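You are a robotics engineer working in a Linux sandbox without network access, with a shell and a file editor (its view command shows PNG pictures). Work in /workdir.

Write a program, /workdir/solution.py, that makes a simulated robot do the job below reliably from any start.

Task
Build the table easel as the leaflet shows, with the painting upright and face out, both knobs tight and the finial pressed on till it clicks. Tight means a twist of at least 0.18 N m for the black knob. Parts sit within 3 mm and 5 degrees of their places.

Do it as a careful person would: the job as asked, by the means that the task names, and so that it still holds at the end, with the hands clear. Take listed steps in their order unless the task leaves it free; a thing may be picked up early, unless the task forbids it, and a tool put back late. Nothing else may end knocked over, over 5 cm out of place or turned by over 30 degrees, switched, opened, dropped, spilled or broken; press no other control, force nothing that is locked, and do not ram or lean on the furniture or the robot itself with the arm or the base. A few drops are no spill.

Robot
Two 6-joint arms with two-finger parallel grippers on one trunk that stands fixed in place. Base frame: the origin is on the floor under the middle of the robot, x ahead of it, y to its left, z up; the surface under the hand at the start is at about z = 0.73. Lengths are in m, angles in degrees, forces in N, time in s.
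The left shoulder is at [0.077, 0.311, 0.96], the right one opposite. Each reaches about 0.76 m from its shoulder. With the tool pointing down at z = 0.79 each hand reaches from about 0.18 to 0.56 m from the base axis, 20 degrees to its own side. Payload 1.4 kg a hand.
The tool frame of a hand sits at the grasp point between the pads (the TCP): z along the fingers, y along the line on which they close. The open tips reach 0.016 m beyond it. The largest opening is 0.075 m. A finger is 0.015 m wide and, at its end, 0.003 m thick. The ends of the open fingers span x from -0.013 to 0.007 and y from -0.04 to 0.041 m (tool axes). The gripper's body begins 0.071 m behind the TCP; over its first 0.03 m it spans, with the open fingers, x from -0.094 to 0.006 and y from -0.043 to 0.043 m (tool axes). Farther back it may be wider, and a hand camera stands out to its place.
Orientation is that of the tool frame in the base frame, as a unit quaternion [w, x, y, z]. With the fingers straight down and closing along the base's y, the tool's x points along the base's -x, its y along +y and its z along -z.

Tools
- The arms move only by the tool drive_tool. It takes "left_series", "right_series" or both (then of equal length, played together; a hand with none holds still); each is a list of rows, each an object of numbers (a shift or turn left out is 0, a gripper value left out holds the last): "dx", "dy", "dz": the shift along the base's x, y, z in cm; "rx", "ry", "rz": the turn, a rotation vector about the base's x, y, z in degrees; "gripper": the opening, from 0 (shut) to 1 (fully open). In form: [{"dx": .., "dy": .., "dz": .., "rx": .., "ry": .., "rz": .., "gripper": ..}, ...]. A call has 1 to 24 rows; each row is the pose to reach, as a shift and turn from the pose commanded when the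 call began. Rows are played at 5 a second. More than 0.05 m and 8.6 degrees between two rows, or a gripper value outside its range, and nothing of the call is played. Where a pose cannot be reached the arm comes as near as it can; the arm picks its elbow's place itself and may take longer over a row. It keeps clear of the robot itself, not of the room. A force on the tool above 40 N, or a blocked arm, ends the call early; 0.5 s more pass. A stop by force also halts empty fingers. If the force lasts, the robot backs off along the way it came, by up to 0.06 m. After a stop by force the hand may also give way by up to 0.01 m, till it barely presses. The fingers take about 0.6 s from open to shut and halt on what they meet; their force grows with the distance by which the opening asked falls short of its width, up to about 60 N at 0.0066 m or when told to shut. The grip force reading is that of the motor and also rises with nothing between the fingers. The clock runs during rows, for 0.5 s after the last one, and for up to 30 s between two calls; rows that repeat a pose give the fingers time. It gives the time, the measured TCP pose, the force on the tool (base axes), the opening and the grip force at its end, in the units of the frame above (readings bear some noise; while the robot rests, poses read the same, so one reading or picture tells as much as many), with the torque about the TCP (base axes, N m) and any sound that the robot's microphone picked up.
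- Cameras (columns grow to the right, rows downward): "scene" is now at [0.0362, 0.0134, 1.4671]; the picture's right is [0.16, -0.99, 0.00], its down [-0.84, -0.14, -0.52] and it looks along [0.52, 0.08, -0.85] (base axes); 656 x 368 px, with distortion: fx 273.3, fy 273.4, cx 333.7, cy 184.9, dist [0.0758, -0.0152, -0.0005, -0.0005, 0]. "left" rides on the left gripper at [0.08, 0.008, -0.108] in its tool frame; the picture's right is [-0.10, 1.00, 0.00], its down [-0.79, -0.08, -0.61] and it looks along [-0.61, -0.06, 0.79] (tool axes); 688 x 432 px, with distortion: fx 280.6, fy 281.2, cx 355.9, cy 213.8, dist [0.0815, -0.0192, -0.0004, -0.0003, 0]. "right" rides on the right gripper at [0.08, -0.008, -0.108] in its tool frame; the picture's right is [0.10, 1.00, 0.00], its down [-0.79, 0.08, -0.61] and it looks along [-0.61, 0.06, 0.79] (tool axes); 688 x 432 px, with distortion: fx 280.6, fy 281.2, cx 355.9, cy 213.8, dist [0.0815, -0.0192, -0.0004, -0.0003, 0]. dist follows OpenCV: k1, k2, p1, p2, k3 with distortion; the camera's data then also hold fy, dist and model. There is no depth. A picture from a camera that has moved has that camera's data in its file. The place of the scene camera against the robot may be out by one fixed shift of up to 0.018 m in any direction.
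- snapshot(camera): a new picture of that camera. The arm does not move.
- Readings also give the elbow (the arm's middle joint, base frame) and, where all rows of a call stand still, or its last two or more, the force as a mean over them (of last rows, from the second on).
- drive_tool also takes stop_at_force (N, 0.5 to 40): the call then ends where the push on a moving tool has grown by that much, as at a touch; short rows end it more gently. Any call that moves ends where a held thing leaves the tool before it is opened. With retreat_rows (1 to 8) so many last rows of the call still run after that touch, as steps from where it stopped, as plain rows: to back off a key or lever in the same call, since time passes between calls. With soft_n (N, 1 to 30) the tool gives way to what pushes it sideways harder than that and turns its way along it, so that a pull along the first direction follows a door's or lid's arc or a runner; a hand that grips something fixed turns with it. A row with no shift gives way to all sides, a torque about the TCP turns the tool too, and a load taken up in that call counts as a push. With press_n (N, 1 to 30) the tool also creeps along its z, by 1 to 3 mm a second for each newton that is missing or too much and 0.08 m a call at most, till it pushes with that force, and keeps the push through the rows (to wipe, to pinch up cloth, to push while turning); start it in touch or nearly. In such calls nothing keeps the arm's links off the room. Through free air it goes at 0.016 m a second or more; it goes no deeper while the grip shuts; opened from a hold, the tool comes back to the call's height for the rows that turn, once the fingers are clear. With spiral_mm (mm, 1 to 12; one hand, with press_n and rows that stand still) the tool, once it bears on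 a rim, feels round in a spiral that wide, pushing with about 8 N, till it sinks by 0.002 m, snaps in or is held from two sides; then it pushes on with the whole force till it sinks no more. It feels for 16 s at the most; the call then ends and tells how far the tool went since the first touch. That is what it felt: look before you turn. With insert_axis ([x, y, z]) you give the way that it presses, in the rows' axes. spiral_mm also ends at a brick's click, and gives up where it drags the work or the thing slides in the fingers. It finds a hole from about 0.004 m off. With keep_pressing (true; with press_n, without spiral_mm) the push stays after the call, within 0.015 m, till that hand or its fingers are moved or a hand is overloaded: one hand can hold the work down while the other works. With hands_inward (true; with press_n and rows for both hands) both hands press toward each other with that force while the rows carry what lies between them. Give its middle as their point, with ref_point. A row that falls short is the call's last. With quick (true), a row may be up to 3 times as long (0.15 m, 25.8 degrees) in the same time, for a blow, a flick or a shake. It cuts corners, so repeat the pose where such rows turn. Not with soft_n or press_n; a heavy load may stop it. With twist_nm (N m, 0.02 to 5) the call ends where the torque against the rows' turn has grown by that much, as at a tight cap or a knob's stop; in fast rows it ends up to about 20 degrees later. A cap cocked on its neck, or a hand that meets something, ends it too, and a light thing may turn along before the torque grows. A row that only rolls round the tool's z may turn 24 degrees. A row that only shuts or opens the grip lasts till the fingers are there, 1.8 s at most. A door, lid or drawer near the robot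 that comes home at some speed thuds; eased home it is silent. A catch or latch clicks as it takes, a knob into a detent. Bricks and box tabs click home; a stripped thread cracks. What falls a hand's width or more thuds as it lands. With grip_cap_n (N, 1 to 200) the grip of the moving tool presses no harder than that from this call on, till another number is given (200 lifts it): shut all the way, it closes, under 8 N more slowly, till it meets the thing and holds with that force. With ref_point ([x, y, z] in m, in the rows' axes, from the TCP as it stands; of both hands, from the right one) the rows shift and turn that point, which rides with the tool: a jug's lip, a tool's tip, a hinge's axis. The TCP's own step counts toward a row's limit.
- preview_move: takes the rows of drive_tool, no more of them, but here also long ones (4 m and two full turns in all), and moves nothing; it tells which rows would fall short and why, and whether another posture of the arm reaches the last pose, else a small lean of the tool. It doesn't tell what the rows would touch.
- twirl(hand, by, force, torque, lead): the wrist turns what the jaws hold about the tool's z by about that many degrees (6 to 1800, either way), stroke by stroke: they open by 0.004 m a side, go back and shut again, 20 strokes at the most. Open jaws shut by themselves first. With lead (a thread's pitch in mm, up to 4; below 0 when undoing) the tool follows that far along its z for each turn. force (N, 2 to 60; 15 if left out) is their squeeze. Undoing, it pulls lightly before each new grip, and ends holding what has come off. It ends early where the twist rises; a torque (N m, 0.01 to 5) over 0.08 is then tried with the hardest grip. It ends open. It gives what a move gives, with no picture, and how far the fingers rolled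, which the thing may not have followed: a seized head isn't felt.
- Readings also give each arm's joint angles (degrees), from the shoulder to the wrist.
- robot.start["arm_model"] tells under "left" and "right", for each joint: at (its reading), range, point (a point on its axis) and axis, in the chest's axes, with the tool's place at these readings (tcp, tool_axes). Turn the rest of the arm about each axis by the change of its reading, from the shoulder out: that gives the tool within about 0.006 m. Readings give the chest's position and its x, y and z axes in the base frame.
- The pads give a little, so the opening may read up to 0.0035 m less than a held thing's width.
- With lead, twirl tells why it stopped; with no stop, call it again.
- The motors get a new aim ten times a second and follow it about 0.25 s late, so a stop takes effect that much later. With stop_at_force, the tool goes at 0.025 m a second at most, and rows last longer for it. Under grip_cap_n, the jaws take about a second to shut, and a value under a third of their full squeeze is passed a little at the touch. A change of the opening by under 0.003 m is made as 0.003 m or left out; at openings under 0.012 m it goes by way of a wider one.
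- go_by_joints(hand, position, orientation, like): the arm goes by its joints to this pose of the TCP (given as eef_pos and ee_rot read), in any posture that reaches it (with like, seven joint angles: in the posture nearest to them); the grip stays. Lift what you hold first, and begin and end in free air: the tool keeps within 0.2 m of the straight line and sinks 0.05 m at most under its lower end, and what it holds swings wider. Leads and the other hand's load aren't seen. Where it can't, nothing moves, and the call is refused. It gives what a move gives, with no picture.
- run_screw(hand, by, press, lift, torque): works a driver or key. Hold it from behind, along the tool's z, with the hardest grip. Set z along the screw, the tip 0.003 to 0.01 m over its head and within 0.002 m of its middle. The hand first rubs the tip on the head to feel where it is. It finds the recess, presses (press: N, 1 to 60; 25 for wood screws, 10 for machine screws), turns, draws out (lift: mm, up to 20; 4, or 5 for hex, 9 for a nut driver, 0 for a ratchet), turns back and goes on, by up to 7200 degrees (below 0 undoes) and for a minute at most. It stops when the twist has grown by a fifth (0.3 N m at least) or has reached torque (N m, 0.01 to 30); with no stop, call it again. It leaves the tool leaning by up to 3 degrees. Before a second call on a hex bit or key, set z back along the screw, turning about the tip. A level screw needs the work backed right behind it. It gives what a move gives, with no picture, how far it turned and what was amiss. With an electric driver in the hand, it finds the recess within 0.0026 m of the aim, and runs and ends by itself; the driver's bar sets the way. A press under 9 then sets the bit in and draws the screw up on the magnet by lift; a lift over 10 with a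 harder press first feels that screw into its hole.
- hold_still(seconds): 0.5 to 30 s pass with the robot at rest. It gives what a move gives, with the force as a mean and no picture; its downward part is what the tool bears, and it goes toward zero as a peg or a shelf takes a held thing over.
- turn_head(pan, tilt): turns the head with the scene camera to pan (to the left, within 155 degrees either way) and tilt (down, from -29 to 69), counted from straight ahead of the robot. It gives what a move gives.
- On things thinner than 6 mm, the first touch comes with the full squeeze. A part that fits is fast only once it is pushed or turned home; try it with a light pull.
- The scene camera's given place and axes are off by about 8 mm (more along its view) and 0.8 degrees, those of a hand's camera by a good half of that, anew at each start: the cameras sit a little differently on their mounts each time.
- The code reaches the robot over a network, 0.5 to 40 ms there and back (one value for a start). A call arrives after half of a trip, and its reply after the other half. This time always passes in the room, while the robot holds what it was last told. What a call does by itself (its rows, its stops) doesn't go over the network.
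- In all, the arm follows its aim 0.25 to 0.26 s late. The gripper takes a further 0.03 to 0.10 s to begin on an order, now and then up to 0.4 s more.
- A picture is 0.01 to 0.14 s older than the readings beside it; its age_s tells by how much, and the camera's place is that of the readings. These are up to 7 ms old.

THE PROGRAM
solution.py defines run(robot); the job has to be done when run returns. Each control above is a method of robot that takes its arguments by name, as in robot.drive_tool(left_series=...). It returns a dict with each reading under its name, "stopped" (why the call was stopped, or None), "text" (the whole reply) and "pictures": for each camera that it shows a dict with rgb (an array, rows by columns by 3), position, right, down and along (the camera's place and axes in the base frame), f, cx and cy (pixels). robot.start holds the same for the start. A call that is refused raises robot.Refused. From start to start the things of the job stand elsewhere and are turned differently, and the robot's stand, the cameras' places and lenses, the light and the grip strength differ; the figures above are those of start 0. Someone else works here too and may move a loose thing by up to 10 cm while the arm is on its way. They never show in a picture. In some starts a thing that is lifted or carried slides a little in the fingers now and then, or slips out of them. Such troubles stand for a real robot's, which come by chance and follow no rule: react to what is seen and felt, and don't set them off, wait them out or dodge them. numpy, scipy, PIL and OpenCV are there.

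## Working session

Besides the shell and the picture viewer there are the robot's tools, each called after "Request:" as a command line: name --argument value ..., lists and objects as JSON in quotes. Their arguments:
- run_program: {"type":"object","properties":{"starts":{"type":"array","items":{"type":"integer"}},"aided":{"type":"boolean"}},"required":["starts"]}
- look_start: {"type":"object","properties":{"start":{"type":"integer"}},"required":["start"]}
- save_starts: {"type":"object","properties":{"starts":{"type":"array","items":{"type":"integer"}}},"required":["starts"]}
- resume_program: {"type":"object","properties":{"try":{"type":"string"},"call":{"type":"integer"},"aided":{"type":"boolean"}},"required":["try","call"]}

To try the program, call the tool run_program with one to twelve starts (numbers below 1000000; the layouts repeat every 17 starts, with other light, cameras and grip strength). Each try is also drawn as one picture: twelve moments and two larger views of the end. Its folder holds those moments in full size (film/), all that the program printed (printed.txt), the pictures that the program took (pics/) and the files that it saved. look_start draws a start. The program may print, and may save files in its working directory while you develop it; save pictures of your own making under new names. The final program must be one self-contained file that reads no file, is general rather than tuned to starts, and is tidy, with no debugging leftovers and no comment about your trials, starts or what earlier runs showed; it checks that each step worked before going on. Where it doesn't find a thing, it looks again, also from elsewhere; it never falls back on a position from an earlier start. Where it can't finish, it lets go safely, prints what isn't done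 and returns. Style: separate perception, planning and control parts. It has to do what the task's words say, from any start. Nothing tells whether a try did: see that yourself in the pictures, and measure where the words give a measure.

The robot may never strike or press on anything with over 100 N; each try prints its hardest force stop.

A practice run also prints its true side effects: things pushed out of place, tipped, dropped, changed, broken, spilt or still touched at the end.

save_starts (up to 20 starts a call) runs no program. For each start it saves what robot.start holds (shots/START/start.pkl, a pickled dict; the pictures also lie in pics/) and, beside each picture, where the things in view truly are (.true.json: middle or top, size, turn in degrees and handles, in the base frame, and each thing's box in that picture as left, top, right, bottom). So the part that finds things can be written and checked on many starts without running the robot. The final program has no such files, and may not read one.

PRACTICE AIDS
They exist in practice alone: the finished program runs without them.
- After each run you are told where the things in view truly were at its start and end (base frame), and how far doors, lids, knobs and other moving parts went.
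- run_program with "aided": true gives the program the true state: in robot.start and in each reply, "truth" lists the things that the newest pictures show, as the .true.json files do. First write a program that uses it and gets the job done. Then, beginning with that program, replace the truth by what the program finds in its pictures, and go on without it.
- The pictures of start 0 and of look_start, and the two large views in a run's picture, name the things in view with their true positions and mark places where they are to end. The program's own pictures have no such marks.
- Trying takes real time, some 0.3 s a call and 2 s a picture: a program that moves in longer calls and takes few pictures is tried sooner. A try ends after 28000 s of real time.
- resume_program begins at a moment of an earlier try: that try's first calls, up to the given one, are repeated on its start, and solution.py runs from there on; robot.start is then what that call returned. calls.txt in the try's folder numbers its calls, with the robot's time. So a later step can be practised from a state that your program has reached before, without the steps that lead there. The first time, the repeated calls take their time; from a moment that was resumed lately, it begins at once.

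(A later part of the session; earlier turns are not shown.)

View /tmp/lk.png

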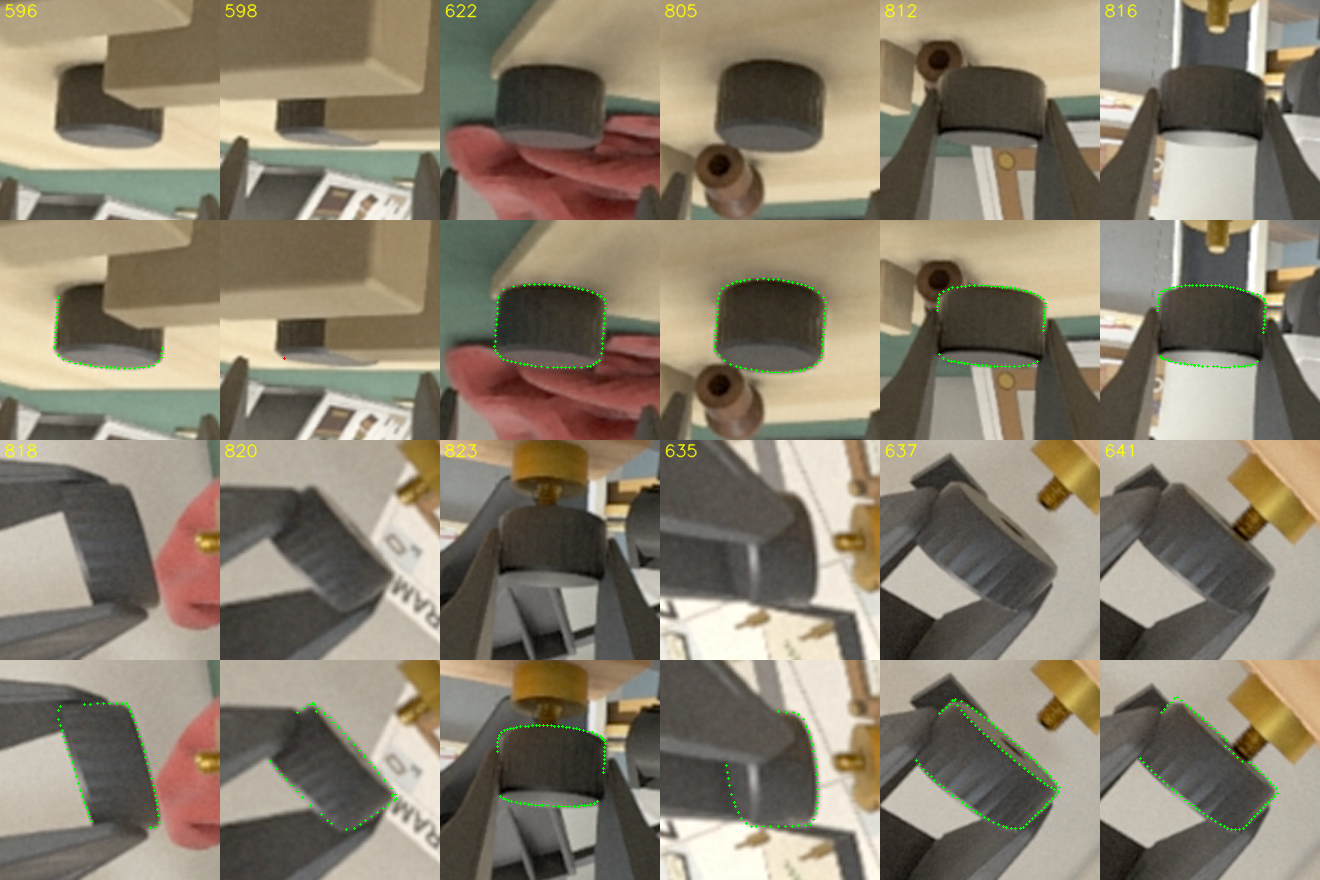

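```bash
cd /workdir/dev; grep -n "def bore" -A8 src/b_shapes.py; grep -n "def slot" -A4 src/b_shapes.py; grep -n "def heart" -A6 src/b_shapes.py; grep -n "def hand_balls" -B42 -A10 src/c2_robot.py | cut -c1-170; awk '$1>2072 && $1<2143' ../runs/031_start39/log.txt | grep -v "TRUE\|outlook\|  look\|ways\|seen" | cut -c1-150 | sed "s/ base \[.*//; s/[][(),']//g"
```

```text
130:    def bore(self, diameter, z0, z1, x=0.0, **options):
131-        return self.hole(circle(diameter, z0, x), circle(diameter, z1, x), **options)
132-
133-    @property
134-    def colours(self):
135-        return np.unique(self.skin_colour[self.skin_colour >= 0])
136-
137-    @property
138-    def heart(self):
127:    def slot(self, width, depth, z0, z1, x=0.0, **options):
128-        return self.hole(rectangle(width, depth, z0, x), rectangle(width, depth, z1, x), **options)
129-
130-    def bore(self, diameter, z0, z1, x=0.0, **options):
131-        return self.hole(circle(diameter, z0, x), circle(diameter, z1, x), **options)
138:    def heart(self):
139-        """The middle of the coloured skin, without metal tips."""
140-        return (self.skin.min(0) + self.skin.max(0)) / 2
141-
142-    def balls(self):
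143-        """Balls (x, y, z, radius) that roughly fill the shape."""
144-        balls = []
97-    shape = Shape()
98-    for k in range(3):
99-        shape.body(rings[k:k + 2], ends=(0, int(k == 2)))
100-    x, _, z = (shape.start + shape.end).T / 2 / MM
101-    outward = (side * shape.face_a[:, 1] > 0.5) | (side * shape.face_b[:, 1] > 0.5)
102-    shape.trust[(z < -33) | ((x < -5) & (z < 10) & outward)] = 0
103-    return shape.block(104, 27, -75, -54, -44, side * 15, trust=0)
104-
105-
106-FINGER_SHAPES = {side: make_finger(side) for side in (1, -1)}
107-HAND_SHAPE = Shape().block(106, 90, -92, -63, -44).block(58, 58, -165, -92, -44).block(24, 30, -110, -92, -84)
108-CAMERA_SHAPE = Shape().block(104, 12, -126, -113, 32).block(34, 32, -132, -102, 86)
109-LINK_SHAPES = [(4, Shape().block(130, 66, -33, 33, -30)), (3, Shape().block(84, 70, -40, 50, -8)),
110-               (2, Shape().block(66, 66, 0, 245, -56)), (1, Shape().block(80, 90, -40, 305))]
111-
112-
113-def finger_balls():
114-    """Balls (x, y, z, radius) that fill the finger on the +y side, with its pad at y = 0."""
115-    balls, z = [], 14.8
116-    while z > -58:
117-        x0, x1, y0, y1 = (np.interp(z, FINGER[:, 0], FINGER[:, k]) for k in range(1, 5))
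118-        r = (y1 - y0) / 2
119-        for x in np.linspace(x0 + 1.2 * r, x1 - 0.9 * r, math.ceil((x1 - x0) / max(2 * r, 4.5))):
120-            balls.append((x, y0 + r, z, r))
121-        z -= max(1.5 * r, 4.0)
122-    balls += [(x, y, -61, 8) for x in (-89, -76, 0) for y in (9, 20)]
123-    return np.array(balls) * MM
124-
125-
126-FINGER_BALLS = finger_balls()
127-# The balls of the hand's body and of the links are a little too large, to keep these well clear.
128-BODY_BALLS = MM * np.add((0, 0, 0, 3),
129-    [(x, y, -78, 14) for x in np.linspace(-84, -5, 5) for y in (-31, -10, 10, 31)]
130-    + [(-84, 0, -98, 14)] + [(-44, 0, z, 29) for z in (-105, -125, -145)]
131-    + [(x, 0, -119, 8) for x in (-5, 10, 25, 40, 55, 68)] + [(85, y, -115, 15) for y in (-6, 6)])
132-LINK_BALLS = [(link, MM * np.add((0, 0, 0, 8), balls)) for link, balls in (
133-    (4, [(0, 0, 0, 38), (-40, 0, 0, 38), (-72, 0, 0, 38)]),
134-    (3, [(0, 0, 0, 46), (-35, 0, 36, 34)]),
135-    (2, [(-58, 0, z, 36) for z in (60, 105, 150, 195)]),
136-    (1, [(0, 0, z, 48) for z in (90, 150, 210)] + [(0, 0, 264, 62)]))]
137-
138-
139:def hand_balls(*openings):
140-    """Balls that fill the hand, with the fingers at each of the openings."""
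141-    fingers = [(FINGER_BALLS + (0, opening / 2, 0, 0)) * (1, side, 1, 1) for opening in openings for side in (1, -1)]
142-    return np.concatenate(fingers + [BODY_BALLS])
143-
144-
145-def place_balls(T, balls):
146-    """Balls (m x 4) moved by one pose or many: ... x m x 4."""
147-    centres = balls[:, :3] @ np.swapaxes(T[..., :3, :3], -1, -2) + T[..., None, :3, 3]
148-    return np.concatenate([centres, np.broadcast_to(balls[:, 3:], centres.shape[:-1] + (1,))], -1)
149-
2080.2   move to 17.0: height 18.3 off 1.1 -1.0 0.0 rot -0.2 -0.1  0.1 sd 0.71 F 1.1 -0.8 5.3
2082.2   move to 7.0: height 10.7 off -0.6 0.2 0.0 rot  0.1  0.  -0.4 sd 0.75 F 0.3 -1.4 4.8
2084.8   move to 23.0: height 20.8 off 0.5 1.1 -0.0 rot  0.3 -0.4 -0.1 sd 0.77 F -1.4 0.2 -6.0
2086.3   move to 17.0: height 16.4 off -0.4 1.2 -0.0 rot -0.   0.1 -0.1 sd 0.82 F -4.2 -3.5 3.6
2088.2   move to 7.0: height 8.7 off 0.0 -0.5 0.0 rot -0.  -0.  -0.3 sd 0.85 F 0.3 -1.8 3.4
2096.9   STOP right None rm can: row 3 row 3: joint 4 at its end 1 is at the shoulder; short by 0.007 m and 1.0 degrees  30.8   19.95 142.48 -87.
2100.0 SETBACK the right arm was stopped: out of reach approached as far as the arm can: row 3 row 3: joint 4 at its end 1 is at the shoulder; sho
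2100.0 STEP finial
2100.0   head #1030 24.0 0.76
2100.0 SETBACK the finial seems to be out of reach
2100.0 STEP finial
2100.0   head #1031 24.0 0.76
2100.0  route finial 13.8 right table 8. 8. 6. -0.69 -0.72  0.09  0.72 -0.69  0.   0.242 0.1 0.739
2119.5   put down -0.2 -0.1 -0.0|0.0 0.0 -0.1
2122.8  route finial 4.0 left goal  5.  5. 28. -0.7  -0.7  -0.13 -0.71  0.71  0.   0.454 0.001 0.983
```

```bash
cd /workdir/dev; wc -l src/*.py; cat src/n_job.py
```

```text
   131 src/a_geometry.py
   176 src/b_shapes.py
   182 src/c1_parts.py
   167 src/c2_robot.py
    46 src/c3_steps.py
   252 src/d_edges.py
    39 src/e_colours.py
   257 src/f1_world.py
   312 src/f2_view.py
   364 src/g_finder.py
    87 src/h_space.py
   194 src/i_motion.py
   313 src/j_routes.py
    86 src/j_site.py
   160 src/k_rig.py
   185 src/l1_skills.py
   114 src/l2_scouting.py
   441 src/m_fitting.py
   135 src/n_job.py
  3641 total
# ======================================================================
# Control, part 6: the whole job
# ======================================================================

class Job:
    TRIES = 7

    def __init__(self, robot):
        self.world = World()
        self.rig, self.planner = Rig(robot, self.world), SitePlanner(self.world)
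        self.handling = Handling(self.world, self.rig, self.planner)
        self.scouting = Scouting(self.handling)
        self.base, self.site, self.last_places, self.done = self.world.one("base"), None, [], set()

    def is_home(self, step):
        if step.kind.name in ("knob", "finial"):
            return self.world.at(step).fast
        off = self.world.misplacement(step)
        return abs(off[2]) < 1.6 * MM if step.kind.name == "peg" else np.linalg.norm(off) < 2.3 * MM

    def stand_base(self, step):
        """Sets the base where the arms reach all of the easel."""
        if self.site is None:
            self.site = self.planner.site()
        off = step_between(self.site, self.base.pose)
        if self.base.holder or np.linalg.norm(off[:3]) > 8 * MM or np.linalg.norm(off[3:]) > 4 * DEG:
            self.handling.put_down(self.base, self.handling.bring(self.base, resting(self.site, step.kind)))
        self.base.place = step

    def fit(self, step):
        """Fits a step's part, or sets right one that is in but not at its place."""
        thing, fitting = self.world.at(step), FITTINGS.get(step.kind.name, Fitting)
        if not thing:
            spare = [thing for thing in self.world.all(step.kind.name) if not thing.place]
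            goal = goal_of(step, self.base.pose @ EASEL)
            thing = next((thing for thing in spare if thing.holder), None) or self.planner.easiest(spare, goal)[0]
            self.world.relabel(thing, inverse(self.handling.bring(thing, goal)) @ goal.pose)
            checkpoint(self.rig, "holding " + step.name, site=self.site)  # DEV
            fitting(self.handling, step, thing).run()
        elif fitting is not Threading and not self.is_home(step):
            hand, tool, width = self.planner.best_finisher(thing)
            self.handling.seize(hand, thing, tool, width)
            fitting(self.handling, step, thing).run(is_in=True)
        if fitting is Threading and not thing.fast:
            checkpoint(self.rig, "threaded", site=self.site)  # DEV
            Tightening(self.handling, step, thing).run()
        if not self.is_home(step):
            if np.linalg.norm(self.world.misplacement(step) * (1, 1, 0)) > 15 * MM:
                self.world.put(thing, thing.pose, spread(1, 1), None, thing)
                thing.place = None
            raise Setback(f"the {step.name} is not at its place")

    def recover(self, setback):
        """Notes what has failed, and forgets a thing that is not where it was believed to be."""
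        if self.handling.attempt and not isinstance(setback, Slipped):
            self.planner.failures.append(self.handling.attempt)
        self.handling.attempt = None
        thing = setback.thing if isinstance(setback, Missing) else None
        hand = thing and thing.holder
        if hand and not isinstance(setback, Slipped) and abs(hand.opening - thing.width) < 4.5 * MM:
            self.handling.shake(hand, 3, 5)
        elif thing is self.base or thing and thing.place not in self.done:
            self.last_places = [thing.middle]
            if hand:
                self.world.forget(thing)
                self.handling.open_and_withdraw(hand, thing.width)
            self.scouting.park_hands()
            self.world.forget(thing)
            thing.place = thing.place if thing is self.base else None

    def work_at(self, step):
        """Does a step, if need be in several tries."""
        setback, self.planner.failures = None, []
        for _ in range(self.TRIES):
            note("STEP", step.name)  # DEV
            try:
                if setback:
                    self.recover(setback)
                self.scouting.catch_up(self.last_places)
                (self.fit if step.hosts else self.stand_base)(step)
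                self.done.add(step)
                checkpoint(self.rig, step.name, site=self.site)  # DEV
                return
            except Setback as trouble:
                setback = trouble
                print(f"{step.name}: {setback}")
                note("SETBACK", setback)  # DEV
        if not (self.world.at(step) and self.base.known):
            raise setback

    def look_back(self, step):
        """Looks again at a part that only friction keeps at its place, and sets it right if it has crept."""
        thing = self.world.at(step)
        self.world.loosen(thing, thing.surprises)
        for hand in self.world.hands.values():
            with contextlib.suppress(Setback):
                Fitting(self.handling, step, thing, hand).inspect(0.8 * MM)
        note("LOOK BACK", step.name, self.world.misplacement(step) / MM)  # DEV
        if not self.is_home(step):
            self.work_at(step)
            if np.linalg.norm(self.world.misplacement(step)) > 3 * MM:
                self.done.discard(step)

    def build(self):
        for step in STEPS:
            if step in self.done or STEPS.index(step) >= UPTO: continue  # DEV
            self.work_at(step)
            if step.name in ("right collar", "left knob", "right knob", "finial"):
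                for earlier in STEPS:
                    if earlier.kind.name == "peg" or earlier.kind.name == "painting" and step is STEPS[-1]:
                        self.look_back(earlier)

    def let_go(self):
        """Puts down whatever a hand still holds, and takes both hands clear."""
        for thing in self.world.things:
            if thing.holder:
                space = self.planner.space(without=thing)
                route = self.planner.by_table(thing.kind, self.planner.takers(thing, space), {}, space)
                if route:
                    self.handling.put_down(thing, route.pose)
        self.scouting.park_hands()

    def run(self):
        for stage in (self.build, self.let_go):
            try:
                stage()
            except Exception as trouble:
                traceback.print_exc(file=__import__("sys").stdout) if not isinstance(trouble, Setback) else None  # DEV
                print(f"Giving up: {trouble}")
        undone = [step.name for step in STEPS if step not in self.done]
        print("Not done: " + ", ".join(undone) if undone else "The easel is built.")


def run(robot):
    Job(robot).run()
```

```bash
cd /workdir/dev; cat src/l2_scouting.py src/g_finder.py
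```

```text
# ======================================================================
# Control, part 3: looking round for things
# ======================================================================

HEAD_POSES = ((0, 58), (18, 52), (-18, 52), (0, 66))


def points_around(places, radius):
    """A grid of points just over the table, within a radius of any of the places."""
    step = min(radius / 3, 0.035)
    grid = np.stack(np.meshgrid(*(np.arange(low, high, step) for low, high in WORK_AREA.T), TABLE_Z + 0.02), -1).reshape(-1, 3)
    near = np.linalg.norm(grid[:, None, :2] - np.array(places)[:, :2], axis=2).min(1) < radius
    return grid[near & (grid[:, 0] > 0.2) & (grid[:, 0] < 0.7)]


class Scouting:
    def __init__(self, handling):
        self.handling, self.world, self.rig, self.planner = handling, handling.world, handling.rig, handling.planner
        self.finder, self.head_pose, self.surveyed = Finder(self.world), None, False

    @property
    def unknown(self):
        return [thing for thing in self.world.things if not thing.known]

    def head_view(self, head_pose):
        turned, self.head_pose = head_pose != self.head_pose, head_pose
        if turned:
            self.rig.turn_head(*head_pose)
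        picture = self.rig.picture("scene")
        if turned:
            self.world.put(self.world.head, picture.stated_pose, spread((10, 10, 13), 0.6))
        return View(self.world, picture, self.world.head)

    def find_flat_things(self):
        """Finds the base, the tray and the board with the head's camera."""
        flat = [thing for thing in self.world.things if thing.kind.lies_flat]
        for head_pose in HEAD_POSES:
            view = self.head_view(head_pose)
            self.finder.find_flat_things(view)
            if all(thing.known for thing in flat):
                return
        raise Setback(f"the {self.unknown[0].kind.name} was not found")

    def look_over(self, points, most):
        """Takes pictures of some points with each free hand, as long as they add enough. Forgets loose parts that are gone."""
        merits = collections.defaultdict(list)
        for hand in self.world.hands.values():
            for _ in range(0 if self.world.held_by(hand) else most):
                posture, gain = self.planner.best_overview(hand, points, self.finder.shots)
                note("  overview", hand.name, "%.3f" % (gain / len(points)))  # DEV
                if gain < 0.04 * len(points):
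                    break
                self.handling.go(hand, posture)
                view, found = self.handling.observe(hand)
                self.finder.keep(view, found)
                for thing in found:
                    merits[thing].append(found[thing])
            self.handling.park(hand)
        for thing in merits:
            if len(merits[thing]) >= 2 and not (any(merits[thing]) or thing.parent or thing.kind.lies_flat):
                self.world.forget(thing)

    def find_parts(self, points):
        """Looks for the missing parts at these points first, then where they seem to be, then everywhere."""
        everywhere = points_around([self.world.origin.pose[:3, 3]], 1.0)
        for count in range(6):
            if not self.unknown:
                return
            self.look_over(points, 3 if count else 5)
            places = self.finder.find_parts(0.56 if count else 0.62)
            points = points_around(places, 0.04) if places and count % 3 < 2 else everywhere
        if self.unknown:
            raise Setback(f"the {self.unknown[0].kind.name} was not found")

    def park_hands(self):
        for hand in self.world.hands.values():
            self.handling.park(hand)

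    def survey(self):
        """Finds all the things of the job, and maps whatever else stands about."""
        self.world.clutter = Clutter(Clutter.limits())
        self.park_hands()
        self.find_flat_things()
        self.world.clutter = Clutter.seen_in(self.finder.shots, self.world.things).raised()
        self.find_parts(points_around([self.world.one(name).middle for name in ("tray", "board")], 0.25))
        self.world.clutter = Clutter.seen_in(self.finder.shots, self.world.things)
        self.finder.shots, self.surveyed = [], True
        checkpoint(self.rig, "surveyed")  # DEV

    def find_again(self, places):
        """Finds the things that were forgotten, beginning round some places. Meanwhile the hands keep well over the table."""
        clutter, self.world.clutter = self.world.clutter, self.world.clutter.raised()
        try:
            self.find_flat_things()
            self.find_parts(points_around(places, 0.11))
        finally:
            self.world.clutter, self.finder.shots = clutter, []

    def check_base(self):
        """Looks with the head's camera whether the base still stands where it is believed."""
        view, base = self.head_view(self.head_pose or HEAD_POSES[0]), self.world.one("base")
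        TRACE.append(("head", dump(self.world), self.rig.robot.count))  # DEV
        note("  head #%d" % self.rig.robot.count, view.amounts([base])[base].round(), view.merits_at(base, [np.eye(4)], base.surprises))  # DEV
        if not base.holder and view.amounts([base])[base] > 10 and view.merits_at(base, [np.eye(4)], base.surprises)[0] < 0.5:
            raise Missing(base)

    def catch_up(self, places):
        """Makes sure that all things are known; those that were lost were last at these places."""
        if not self.surveyed:
            self.survey()
        elif self.unknown:
            self.find_again(places)
        else:
            self.check_base()
# ======================================================================
# Perception, part 5: finding parts in several pictures at once
# ======================================================================

WORK_AREA = np.array([[0.14, -0.8], [0.8, 0.76]])
FARTHEST_PART = 0.72


def in_work_area(points):
    return np.all((points[..., :2] > WORK_AREA[0]) & (points[..., :2] < (FARTHEST_PART, WORK_AREA[1, 1])), axis=-1)


@functools.cache
def probes_of(shape, most):
    """So many points along a shape's edges, and half as many on its skin."""
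    run = shape.end - shape.start
    length = np.cumsum(np.linalg.norm(run, axis=1) * shape.trust)
    edge = np.searchsorted(length, (np.arange(most) + 0.5) / most * length[-1])
    point = shape.start[edge] + run[edge] * (np.arange(most) * 0.618 % 1)[:, None]
    edges = Samples(point=point, run=unit(run[edge]) * length[-1] / most, face_a=shape.face_a[edge], face_b=shape.face_b[edge])
    area = np.cumsum(shape.skin_area * (shape.skin_colour >= 0))
    spot = np.searchsorted(area, (np.arange(most // 2) + 0.5) / (most // 2) * area[-1])
    skin = Samples(point=shape.skin[spot], normal=shape.skin_normal[spot])
    for samples in (edges, skin):
        samples.__dict__ = {key: values.T.astype(np.float32) for key, values in samples.__dict__.items()}
    edges.sharp, skin.colour = shape.sharp[edge], shape.skin_colour[spot]
    return edges, skin


class Shot:
    """A picture that is kept for searching, with its camera's pose against a thing that lies still."""

    def __init__(self, view, anchor):
        self.picture, self.anchor, self.local = view.picture, anchor, inverse(anchor.pose) @ view.pose
        self.from_afar = view.camera is view.world.head
        arms = [pair for node, pair in zip(*view.scene()) if isinstance(node, Hand)]
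        self.unseen = grown(self.picture.silhouette(arms), 4) | grown(self.cover([(MOUNT, np.eye(4))]), 2)
        self.unseen[[0, -1]] = self.unseen[:, [0, -1]] = True
        self.open = ~self.unseen

    @property
    def pose(self):
        return self.anchor.pose @ self.local

    def cover(self, placed, colours=None):
        back = inverse(self.pose)
        return self.picture.silhouette([(shape, back @ T) for shape, T in placed], colours)

    def claim(self, things, sought):
        """Leaves open the pixels that show none of these things, or a flat one in another colour than the sought shape's."""
        flat, others = ([(thing.shape, thing.pose) for thing in things if thing.kind.lies_flat == is_flat] for is_flat in (True, False))
        self.open = ~self.unseen & ~grown(self.cover(others) | self.cover(flat, [COLOURS[k] for k in sought.colours]), 1)

    def spots(self, shape, count, random):
        """Rays through open pixels of a shape's colours, mostly from patches that are not much larger than it."""
        colour = self.picture.colour_maps[shape.colours].max(0) / np.float32(255)
        size = round(4 * shape.radius * self.picture.focal[0] / (1.3 * (self.pose[2, 3] - TABLE_Z)))
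        chance = np.cumsum((colour > 0.6) * self.open * (1.05 - cv2.blur(colour, (size, size))) ** 3, dtype=float)
        row, column = np.divmod(np.searchsorted(chance, random.random(count) * chance[-1]), self.picture.width)
        return self.picture.rays(np.c_[column, row]) @ self.pose[:3, :3].T

    def likeness(self, shape, poses, slack, most):
        """For each pose, how much of the shape is in view, and how well (0 to 1) it agrees with the picture."""
        picture, (edges, skin), T = self.picture, probes_of(shape, most), inverse(self.pose) @ poses
        middle = T[:, :3] @ np.r_[shape.middle, 1]
        some = np.flatnonzero((middle[:, 2] > 0.05) & picture.inside(picture.project(middle), -30))
        R, t = T[some, :3, :3].astype(np.float32), T[some, :3, 3:].astype(np.float32)
        eye = -np.sum(R * t, 1)

        def placed(samples):
            point = R @ samples.point + t
            index = picture.index_of(picture.project(point.transpose(0, 2, 1)))
            return point, index, self.open.take(index)

        def facing(samples, normal):
            return eye @ normal - np.sum(samples.point * normal, 0)

        point, index, seen = placed(edges)
        a, b, run = facing(edges, edges.face_a) > 0, facing(edges, edges.face_b) > 0, R @ edges.run
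        depth = np.maximum(point[:, 2], 0.02)
        du, dv = ((run[:, k] - point[:, k] * run[:, 2] / depth) / depth for k in (0, 1))
        length = np.hypot(du, dv) * (seen & ((a != b) | (a & edges.sharp))) * np.float32(picture.focal[0] / 4)
        layer = np.rint(np.arctan2(-du, dv) * np.float32(DIRECTIONS / math.pi)).astype(np.int32) % DIRECTIONS
        edge_share = np.sum(length * picture.evidence_at(index, layer, slack), 1) / (length.sum(1) + 0.5)
        _, index, seen = placed(skin)
        area = np.maximum(facing(skin, skin.normal), 0) * seen
        colour_share = np.sum(area * picture.evidence_at(index, DIRECTIONS + skin.colour, slack // 2), 1) / (area.sum(1) + 0.1)
        amount, merit = np.zeros((2, len(poses)))
        amount[some], merit[some] = length.sum(1), 0.55 * edge_share + 0.45 * colour_share
        return amount, merit


class Ground:
    """The height of the table and of the flat things on it."""

    CELL = 1.5 * MM

    def __init__(self, things):
        self.heights = np.full(self.cells(WORK_AREA[1])[::-1] + 1, TABLE_Z, np.float32)
        pieces = [apply(thing.pose, solid.corners) for thing in things for solid in thing.shape.solids]
        for corners in sorted(pieces, key=lambda corners: corners[:, 2].max()):
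            cv2.fillConvexPoly(self.heights, cv2.convexHull(self.cells(corners)), corners[:, 2].max())
        self.heights = cv2.erode(self.heights, np.ones((3, 3)))

    def cells(self, points):
        return np.rint((np.clip(points[..., :2], *WORK_AREA) - WORK_AREA[0]) / self.CELL).astype(np.int32)

    def gaps(self, shape, poses):
        """How far the shape is above the ground at each pose."""
        points = np.r_[shape.corners, probes_of(shape, 240)[0].point.T] @ poses[:, :3, :3].transpose(0, 2, 1) + poses[:, None, :3, 3]
        cells = self.cells(points)
        return np.min(points[..., 2] - self.heights[cells[..., 1], cells[..., 0]], 1)


@dataclass(eq=False)
class Sighting:
    kind: Kind
    pose: np.ndarray
    merit: float
    close_views: int

    @property
    def middle(self):
        return apply(self.pose, self.kind.shape.middle)


class Search:
    """Breeds guesses at where a part lies. Each is a row: its heart, its heading, two tilts, and on which side it rests."""

    # Per round: the slack in pixels, the step in pixels, how many guesses breed, and how many points are probed.
    ROUNDS = ((4, 8, 50, 90), (4, 5, 40, 90), (4, 4, 24, 150), (2, 2.5, 16, 150), (2, 2, 12, 240),
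              (0, 1.2, 8, 240), (0, 0.8, 5, 360), (0, 0.5, 4, 360))

    def __init__(self, kind, shots, ground, random):
        self.kind, self.shape, self.shots, self.ground, self.random = kind, kind.shape, shots, ground, random
        self.rests = np.array(kind.rests)
        self.heart = self.shape.heart
        self.heights = self.rests[:, 2] @ np.r_[self.heart, 1]
        self.extents = np.array([np.ptp(apply(rest, self.shape.corners), axis=0) / 2 for rest in kind.rests])
        self.pixel = min(1.25 * (shot.pose[2, 3] - TABLE_Z) / shot.picture.focal[0] for shot in shots)

    def poses(self, guesses):
        turns = (Rotation.from_rotvec(guesses[:, 3:4] * Z) * Rotation.from_rotvec(guesses[:, 4:7] * (1, 1, 0))).as_matrix()
        T = self.rests[guesses[:, 6].astype(int)]
        T[:, :3, :3] = turns @ T[:, :3, :3]
        T[:, :3, 3] = guesses[:, :3] - T[:, :3, :3] @ self.heart
        return T

    def any_rest(self, count):
        return self.random.integers(len(self.rests), size=count) * (self.random.random(count) < 0.7)

    def first_guesses(self, shot, count):
        """Each puts some point of the part, resting in some way, onto a pixel of its colour."""
        rays = shot.spots(self.shape, count, self.random)
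        guesses = np.zeros((count, 7))
        guesses[:, 3], guesses[:, 6] = self.random.uniform(0, 2 * math.pi, count), self.any_rest(count)
        guesses[:, 2] = TABLE_Z + self.heights[guesses[:, 6].astype(int)]
        guesses[:, 2] += self.random.choice((0, 6 * MM, 14 * MM), count) * (not self.kind.lies_flat)
        skin = self.shape.skin[self.shape.skin_colour >= 0]
        spot = transform_each(self.poses(guesses), self.random.choice(skin, count))
        hit = shot.pose[:3, 3] + rays * (spot[:, 2:] - shot.pose[2, 3]) / np.minimum(rays[:, 2:], -0.05)
        guesses[:, :2] = hit[:, :2] - spot[:, :2]
        return guesses[in_work_area(guesses)]

    def guess_at(self, T):
        rest = np.argmax(self.rests[:, 2, :3] @ T[2, :3])
        return np.r_[apply(T, self.heart), heading(T @ inverse(self.rests[rest])), 0, 0, rest]

    def offspring(self, parents, step, count):
        random, children = self.random, parents[np.arange(count) % len(parents)]
        x, y, z = self.extents[children[:, 6].astype(int)].T
        change = step * random.standard_t(3, (count, 6)) * (random.random((count, 6)) < 0.6)
        change[:, :3] *= np.c_[np.maximum(x / y / 4, 1), np.maximum(y / x / 4, 1), np.full(count, 0.5)]
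        change[:, 3:] = np.clip(change[:, 3:] / np.c_[np.hypot(x, y), np.hypot(y, z), np.hypot(x, z)], -0.6, 0.6)
        along = (change[:, 0] + 1j * change[:, 1]) * np.exp(1j * children[:, 3])
        change[:, 0], change[:, 1] = along.real, along.imag
        children[:, :6] += change * ((1, 1, 0, 1, 0, 0) if self.kind.lies_flat else 1)
        children[:, 4:6] = np.clip(children[:, 4:6], -0.7, 0.7) * (random.random((count, 1)) < 0.75)
        turned = np.flatnonzero(random.random(count) < 0.12)
        children[turned, 3] += random.choice((0, 1, 2, 2, 2, 3), len(turned)) * math.pi / 2
        children[turned[::2], 6] = self.any_rest(len(turned[::2]))
        if not self.kind.lies_flat:
            dropped = np.flatnonzero(random.random(count) < 0.5)
            children[dropped, 2] -= self.ground.gaps(self.shape, self.poses(children[dropped]))
        return np.r_[parents, children[in_work_area(children)]]

    def judge(self, guesses, slack, most):
        """Each guess's score, and its amount and merit in each shot. Level parts that touch the ground are the likeliest."""
        poses = self.poses(guesses)
        amount, merit = np.transpose([shot.likeness(self.shape, poses, slack, most) for shot in self.shots], (1, 0, 2))
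        oddness = 0.02 * np.minimum(np.hypot(guesses[:, 4], guesses[:, 5]) / (6 * DEG), 1) + 0.04 * (guesses[:, 6] > 0)
        if slack < 4 and not self.kind.lies_flat:
            oddness += np.interp(self.ground.gaps(self.shape, poses), (-8 * MM, 0, 8 * MM), (0.1, 0, 0.06))
        return np.sum(np.sqrt(amount) * (merit - oddness - 0.3 - 0.03 * slack), 0), amount, merit

    def rivals(self, guesses, score):
        """The best guesses at places that lie well apart."""
        return distinct(guesses[:, :3], score, 15 * MM + 0.25 * self.shape.radius, 4, len(score))

    def run(self, hints=()):
        """The likeliest poses, best first."""
        count = 4000 if self.shape.radius < 40 * MM else 9000
        guesses = np.concatenate([self.first_guesses(shot, count // len(self.shots)) for shot in self.shots]
                                 + [self.offspring(self.guess_at(T)[None], 2 * self.pixel, 100) for T in hints])
        if not len(guesses):
            return []
        score = self.judge(guesses, 4, 48)[0]
        for slack, step, breeders, most in self.ROUNDS:
            apart = 1.5 * max(step, 2) * self.pixel
            ends = self.poses(guesses)[:, :3, 2 if self.kind.is_round else 0] * self.shape.radius / 2
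            parents = guesses[distinct(np.c_[guesses[:, :3], ends, guesses[:, 6]], score, apart, breeders) + self.rivals(guesses, score)]
            guesses = self.offspring(parents, step * self.pixel, 900)
            score, amount, merit = self.judge(guesses, slack, most)
        close = (amount > 6) & (merit > 0.4) & ~np.array([[shot.from_afar] for shot in self.shots])
        merit = np.sum(amount * merit, 0) / (amount.sum(0) + 1)
        best = self.rivals(guesses, score)
        return [Sighting(self.kind, T, merit[k], close[:, k].sum()) for k, T in zip(best, self.poses(guesses[best]))]


class Finder:
    """Gathers shots, and puts the things that it finds in them into the belief."""

    def __init__(self, world):
        self.world, self.shots, self.random = world, [], np.random.default_rng(0)

    def keep(self, view, found=()):
        """Keeps a view, in which some things were found as believed."""
        anchors = [thing for thing in found if found[thing] and thing.kind.lies_flat]
        self.shots.append(Shot(view, min(anchors, default=self.world.origin,
                                         key=lambda thing: np.trace(self.world.doubt(thing, self.world.lens)))))

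    def sightings(self, kind):
        known, board = [thing for thing in self.world.things if thing.known], self.world.one("board")
        for shot in self.shots:
            shot.claim(known, kind.shape)
        seats = [board.pose @ seat for seat in SEATS.get(kind.name, ()) if board.known]
        return Search(kind, self.shots, Ground([thing for thing in known if thing.kind.lies_flat]), self.random).run(seats)

    def find_flat(self, thing):
        best = next(iter(self.sightings(thing.kind)), None)
        note("  find", thing.kind.name, best and (best.pose[:2, 3].round(3).tolist(), round(heading(best.pose) / DEG), round(float(best.merit), 2)))  # DEV
        if best and best.merit > 0.45:
            self.world.put(thing, best.pose, on_a_level(best.pose, 20, 2, 0.3, 0.05))

    def find_easel(self, view):
        """Tries the base, with all that is built on it, wherever there seems to be a base."""
        base, best = self.world.one("base"), (0.0, None)
        easel = [thing for thing in self.world.things if thing.root is base and thing.shape.radius > 60 * MM]
        for sighting, quarters in itertools.product(self.sightings(base.kind), range(4)):
            T = sighting.pose @ turn_z(quarters * 90 * DEG)
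            self.world.put(base, T, on_a_level(T, 8, 4, 0.3, 0.05))
            fit = view.best_fit(easel)
            if fit and fit.holds(base):
                best = max(best, (fit.worth, fit.values[self.world.nodes.index(base)]), key=lambda pair: pair[0])
        self.world.forget(base)
        note("  find easel", best[1] is not None and (best[1][:2, 3].round(3).tolist(), round(heading(best[1]) / DEG), round(float(best[0]), 2)))  # DEV
        if best[1] is not None:
            T = shift(*best[1][:2, 3], TABLE_Z) @ turn_z(heading(best[1]))
            self.world.put(base, T, on_a_level(T, 20, 2, 0.3, 0.05))

    def find_boards(self):
        """Finds the tray and the board, which face the robot. They look alike, but the tray bears beech parts."""
        boards, shot = [self.world.one("tray"), self.world.one("board")], self.shots[-1]
        for thing in boards[::-1]:
            self.find_flat(thing)
        poses = [thing.pose @ turn_z(-90 * DEG * round(heading(thing.pose) / (90 * DEG) + 1)) for thing in boards if thing.known]
        poses.sort(key=lambda T: -shot.picture.colour_maps[COLOURS.index("beech")][shot.cover([(boards[0].shape, T)])].mean())
        for k, thing in enumerate(boards):
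            self.world.forget(thing)
            if len(poses) == 2:
                self.world.put(thing, poses[k], on_a_level(poses[k], 20, 2, 0.3, 0.05))

    def find_flat_things(self, view):
        """Starts afresh with a view from afar, and finds in it the base and the boards if they are missing."""
        base, lost = self.world.one("base"), [thing for thing in self.world.things if thing.kind.lies_flat and not thing.known]
        view.match([thing for thing in self.world.things if thing.known and thing.shape.radius > 60 * MM])
        self.shots = [Shot(view, self.world.origin)]
        if base in lost:
            self.find_easel(view)
        if set(lost) - {base}:
            self.find_boards()
        new = [thing for thing in lost if thing.known]
        if new:
            view.accept(view.settle(new, np.zeros(len(self.world.cov)), (3, 2, 1.5, 1)))
        self.shots = []
        self.keep(view, view.match([thing for thing in self.world.things if thing.known and thing.kind.lies_flat]))

    def accept(self, thing, T):
        anchor = min((shot.anchor for shot in self.shots), key=lambda node: np.linalg.norm(node.pose[:3, 3] - T[:3, 3]))
        tilt = min(4, 0.07 / thing.shape.radius)
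        self.world.put(thing, T, on_a_level(T, 1.2, 1.5 * tilt, 1.0, tilt), None, anchor)

    def has_room(self, sighting):
        """Whether a sighted part would lie clear of the parts that are known."""
        parts = Space([(thing.shape, thing.pose) for thing in self.world.things if thing.known and not thing.kind.lies_flat])
        return parts.clearance(place_balls(sighting.pose, sighting.kind.balls), table=False) > -5 * MM

    def find_parts(self, least):
        """Finds the missing parts that the shots show with some merit, the clearest first. Gives places where the others may be."""
        while True:
            missing = [thing for thing in self.world.things if not (thing.known or thing.place or thing.kind.lies_flat)]
            sightings = [sighting for kind in dict.fromkeys(thing.kind for thing in missing)
                         for sighting in self.sightings(kind) if self.has_room(sighting)]
            sightings.sort(key=lambda sighting: -sighting.merit - 0.08 * math.log(sighting.kind.shape.radius))
            note("  find", *["%s %d,%d %.2f/%d;" % (s.kind.name, *s.middle[:2] * 1e3, s.merit, s.close_views) for s in sightings if s.merit > 0.5])  # DEV
            clear = [sighting for sighting in sightings if sighting.merit > least and sighting.close_views >= 2]
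            if not clear:
                return [max((s for s in sightings if s.kind is kind), key=lambda s: s.merit).middle
                        for kind in dict.fromkeys(s.kind for s in sightings if s.merit > 0.45)]
            for sighting in clear:
                thing = next((thing for thing in missing if thing.kind is sighting.kind and not thing.known), None)
                if thing and sighting.merit > clear[0].merit - 0.09 and self.has_room(sighting):
                    self.accept(thing, sighting.pose)


# ======================================================================
# Perception, part 6: what else stands about
# ======================================================================

class Clutter:
    """Whatever is no part of the job, as columns that stand on a grid."""

    CELL, LOW, TALL, GIVE = 0.008, 0.15, 0.55, 0.006
    XS, YS, ZS = np.arange(0.0, 0.95, CELL), np.arange(-0.9, 0.9, CELL), np.arange(CELL / 2, TALL + 0.05, CELL)

    def __init__(self, heights):
        self.heights = heights
        self.distance = (distance_transform_edt(self.ZS > heights[..., None]) * self.CELL + self.GIVE - self.CELL / 2).astype(np.float32)

    def gaps(self, x, y, z):
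        cells = [np.clip((value - axis[0]) / self.CELL + 0.5, 0, len(axis) - 1).astype(np.int32)
                 for value, axis in ((x, self.XS), (y, self.YS), (z - TABLE_Z, self.ZS))]
        return self.distance[tuple(cells)]

    def raised(self):
        """The same, with room for low things anywhere."""
        return Clutter(np.maximum(self.heights, self.LOW))

    @classmethod
    def limits(cls, right_edge=-0.62):
        """What stands on the table within reach is low; the leaflets and walls beyond may be tall."""
        return np.where((cls.XS[:, None] < 0.68) & (cls.YS < 0.62) & (cls.YS > right_edge), cls.LOW, cls.TALL)

    @classmethod
    def seen_in(cls, shots, things):
        """Cuts away all that any shot sees through, to a table top or a board."""
        cells = np.stack(np.meshgrid(cls.XS, cls.YS, cls.ZS[::2] + TABLE_Z, indexing="ij"), -1).astype(np.float32)
        cut, strange = np.zeros((2,) + cells.shape[:3], bool)
        placed = [(thing.shape, thing.pose) for thing in things if thing.known]
        for shot in shots:
            picture, boards = shot.picture, shot.cover(placed, ["birch"])
            colour = dict(zip(COLOURS, picture.colour_maps > 150))
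            bare = ~grown(~(colour["green top"] | colour["blue top"] | colour["birch"] & boards), 1) & ~shot.unseen
            back = inverse(shot.pose).astype(np.float32)
            points = cells @ back[:3, :3].T + back[:3, 3]
            index = picture.index_of(picture.project(points))
            cut |= bare.take(index) & (points[..., 2] > 0.02)
            strange |= ~(grown(bare | shot.cover(placed), 3) | shot.unseen).take(index) & (points[..., 2] > 0.02)
        limits = cls.limits(cls.YS[np.argmax(cut[:, :, 0].sum(0) > 8)] - 2 * cls.CELL)
        strange[limits > cls.LOW] = True
        heights = np.minimum(np.cumprod(strange & ~cut, 2).sum(2) * 2 * cls.CELL, limits)
        feet = np.concatenate([cells[:, :, 0], np.full(heights.shape + (1,), 6 * MM)], -1)
        heights[Space(placed).clearance(feet[..., None, :], table=False) < 0] = 0
        return cls(cv2.morphologyEx(heights, cv2.MORPH_OPEN, np.ones((3, 3))))
```

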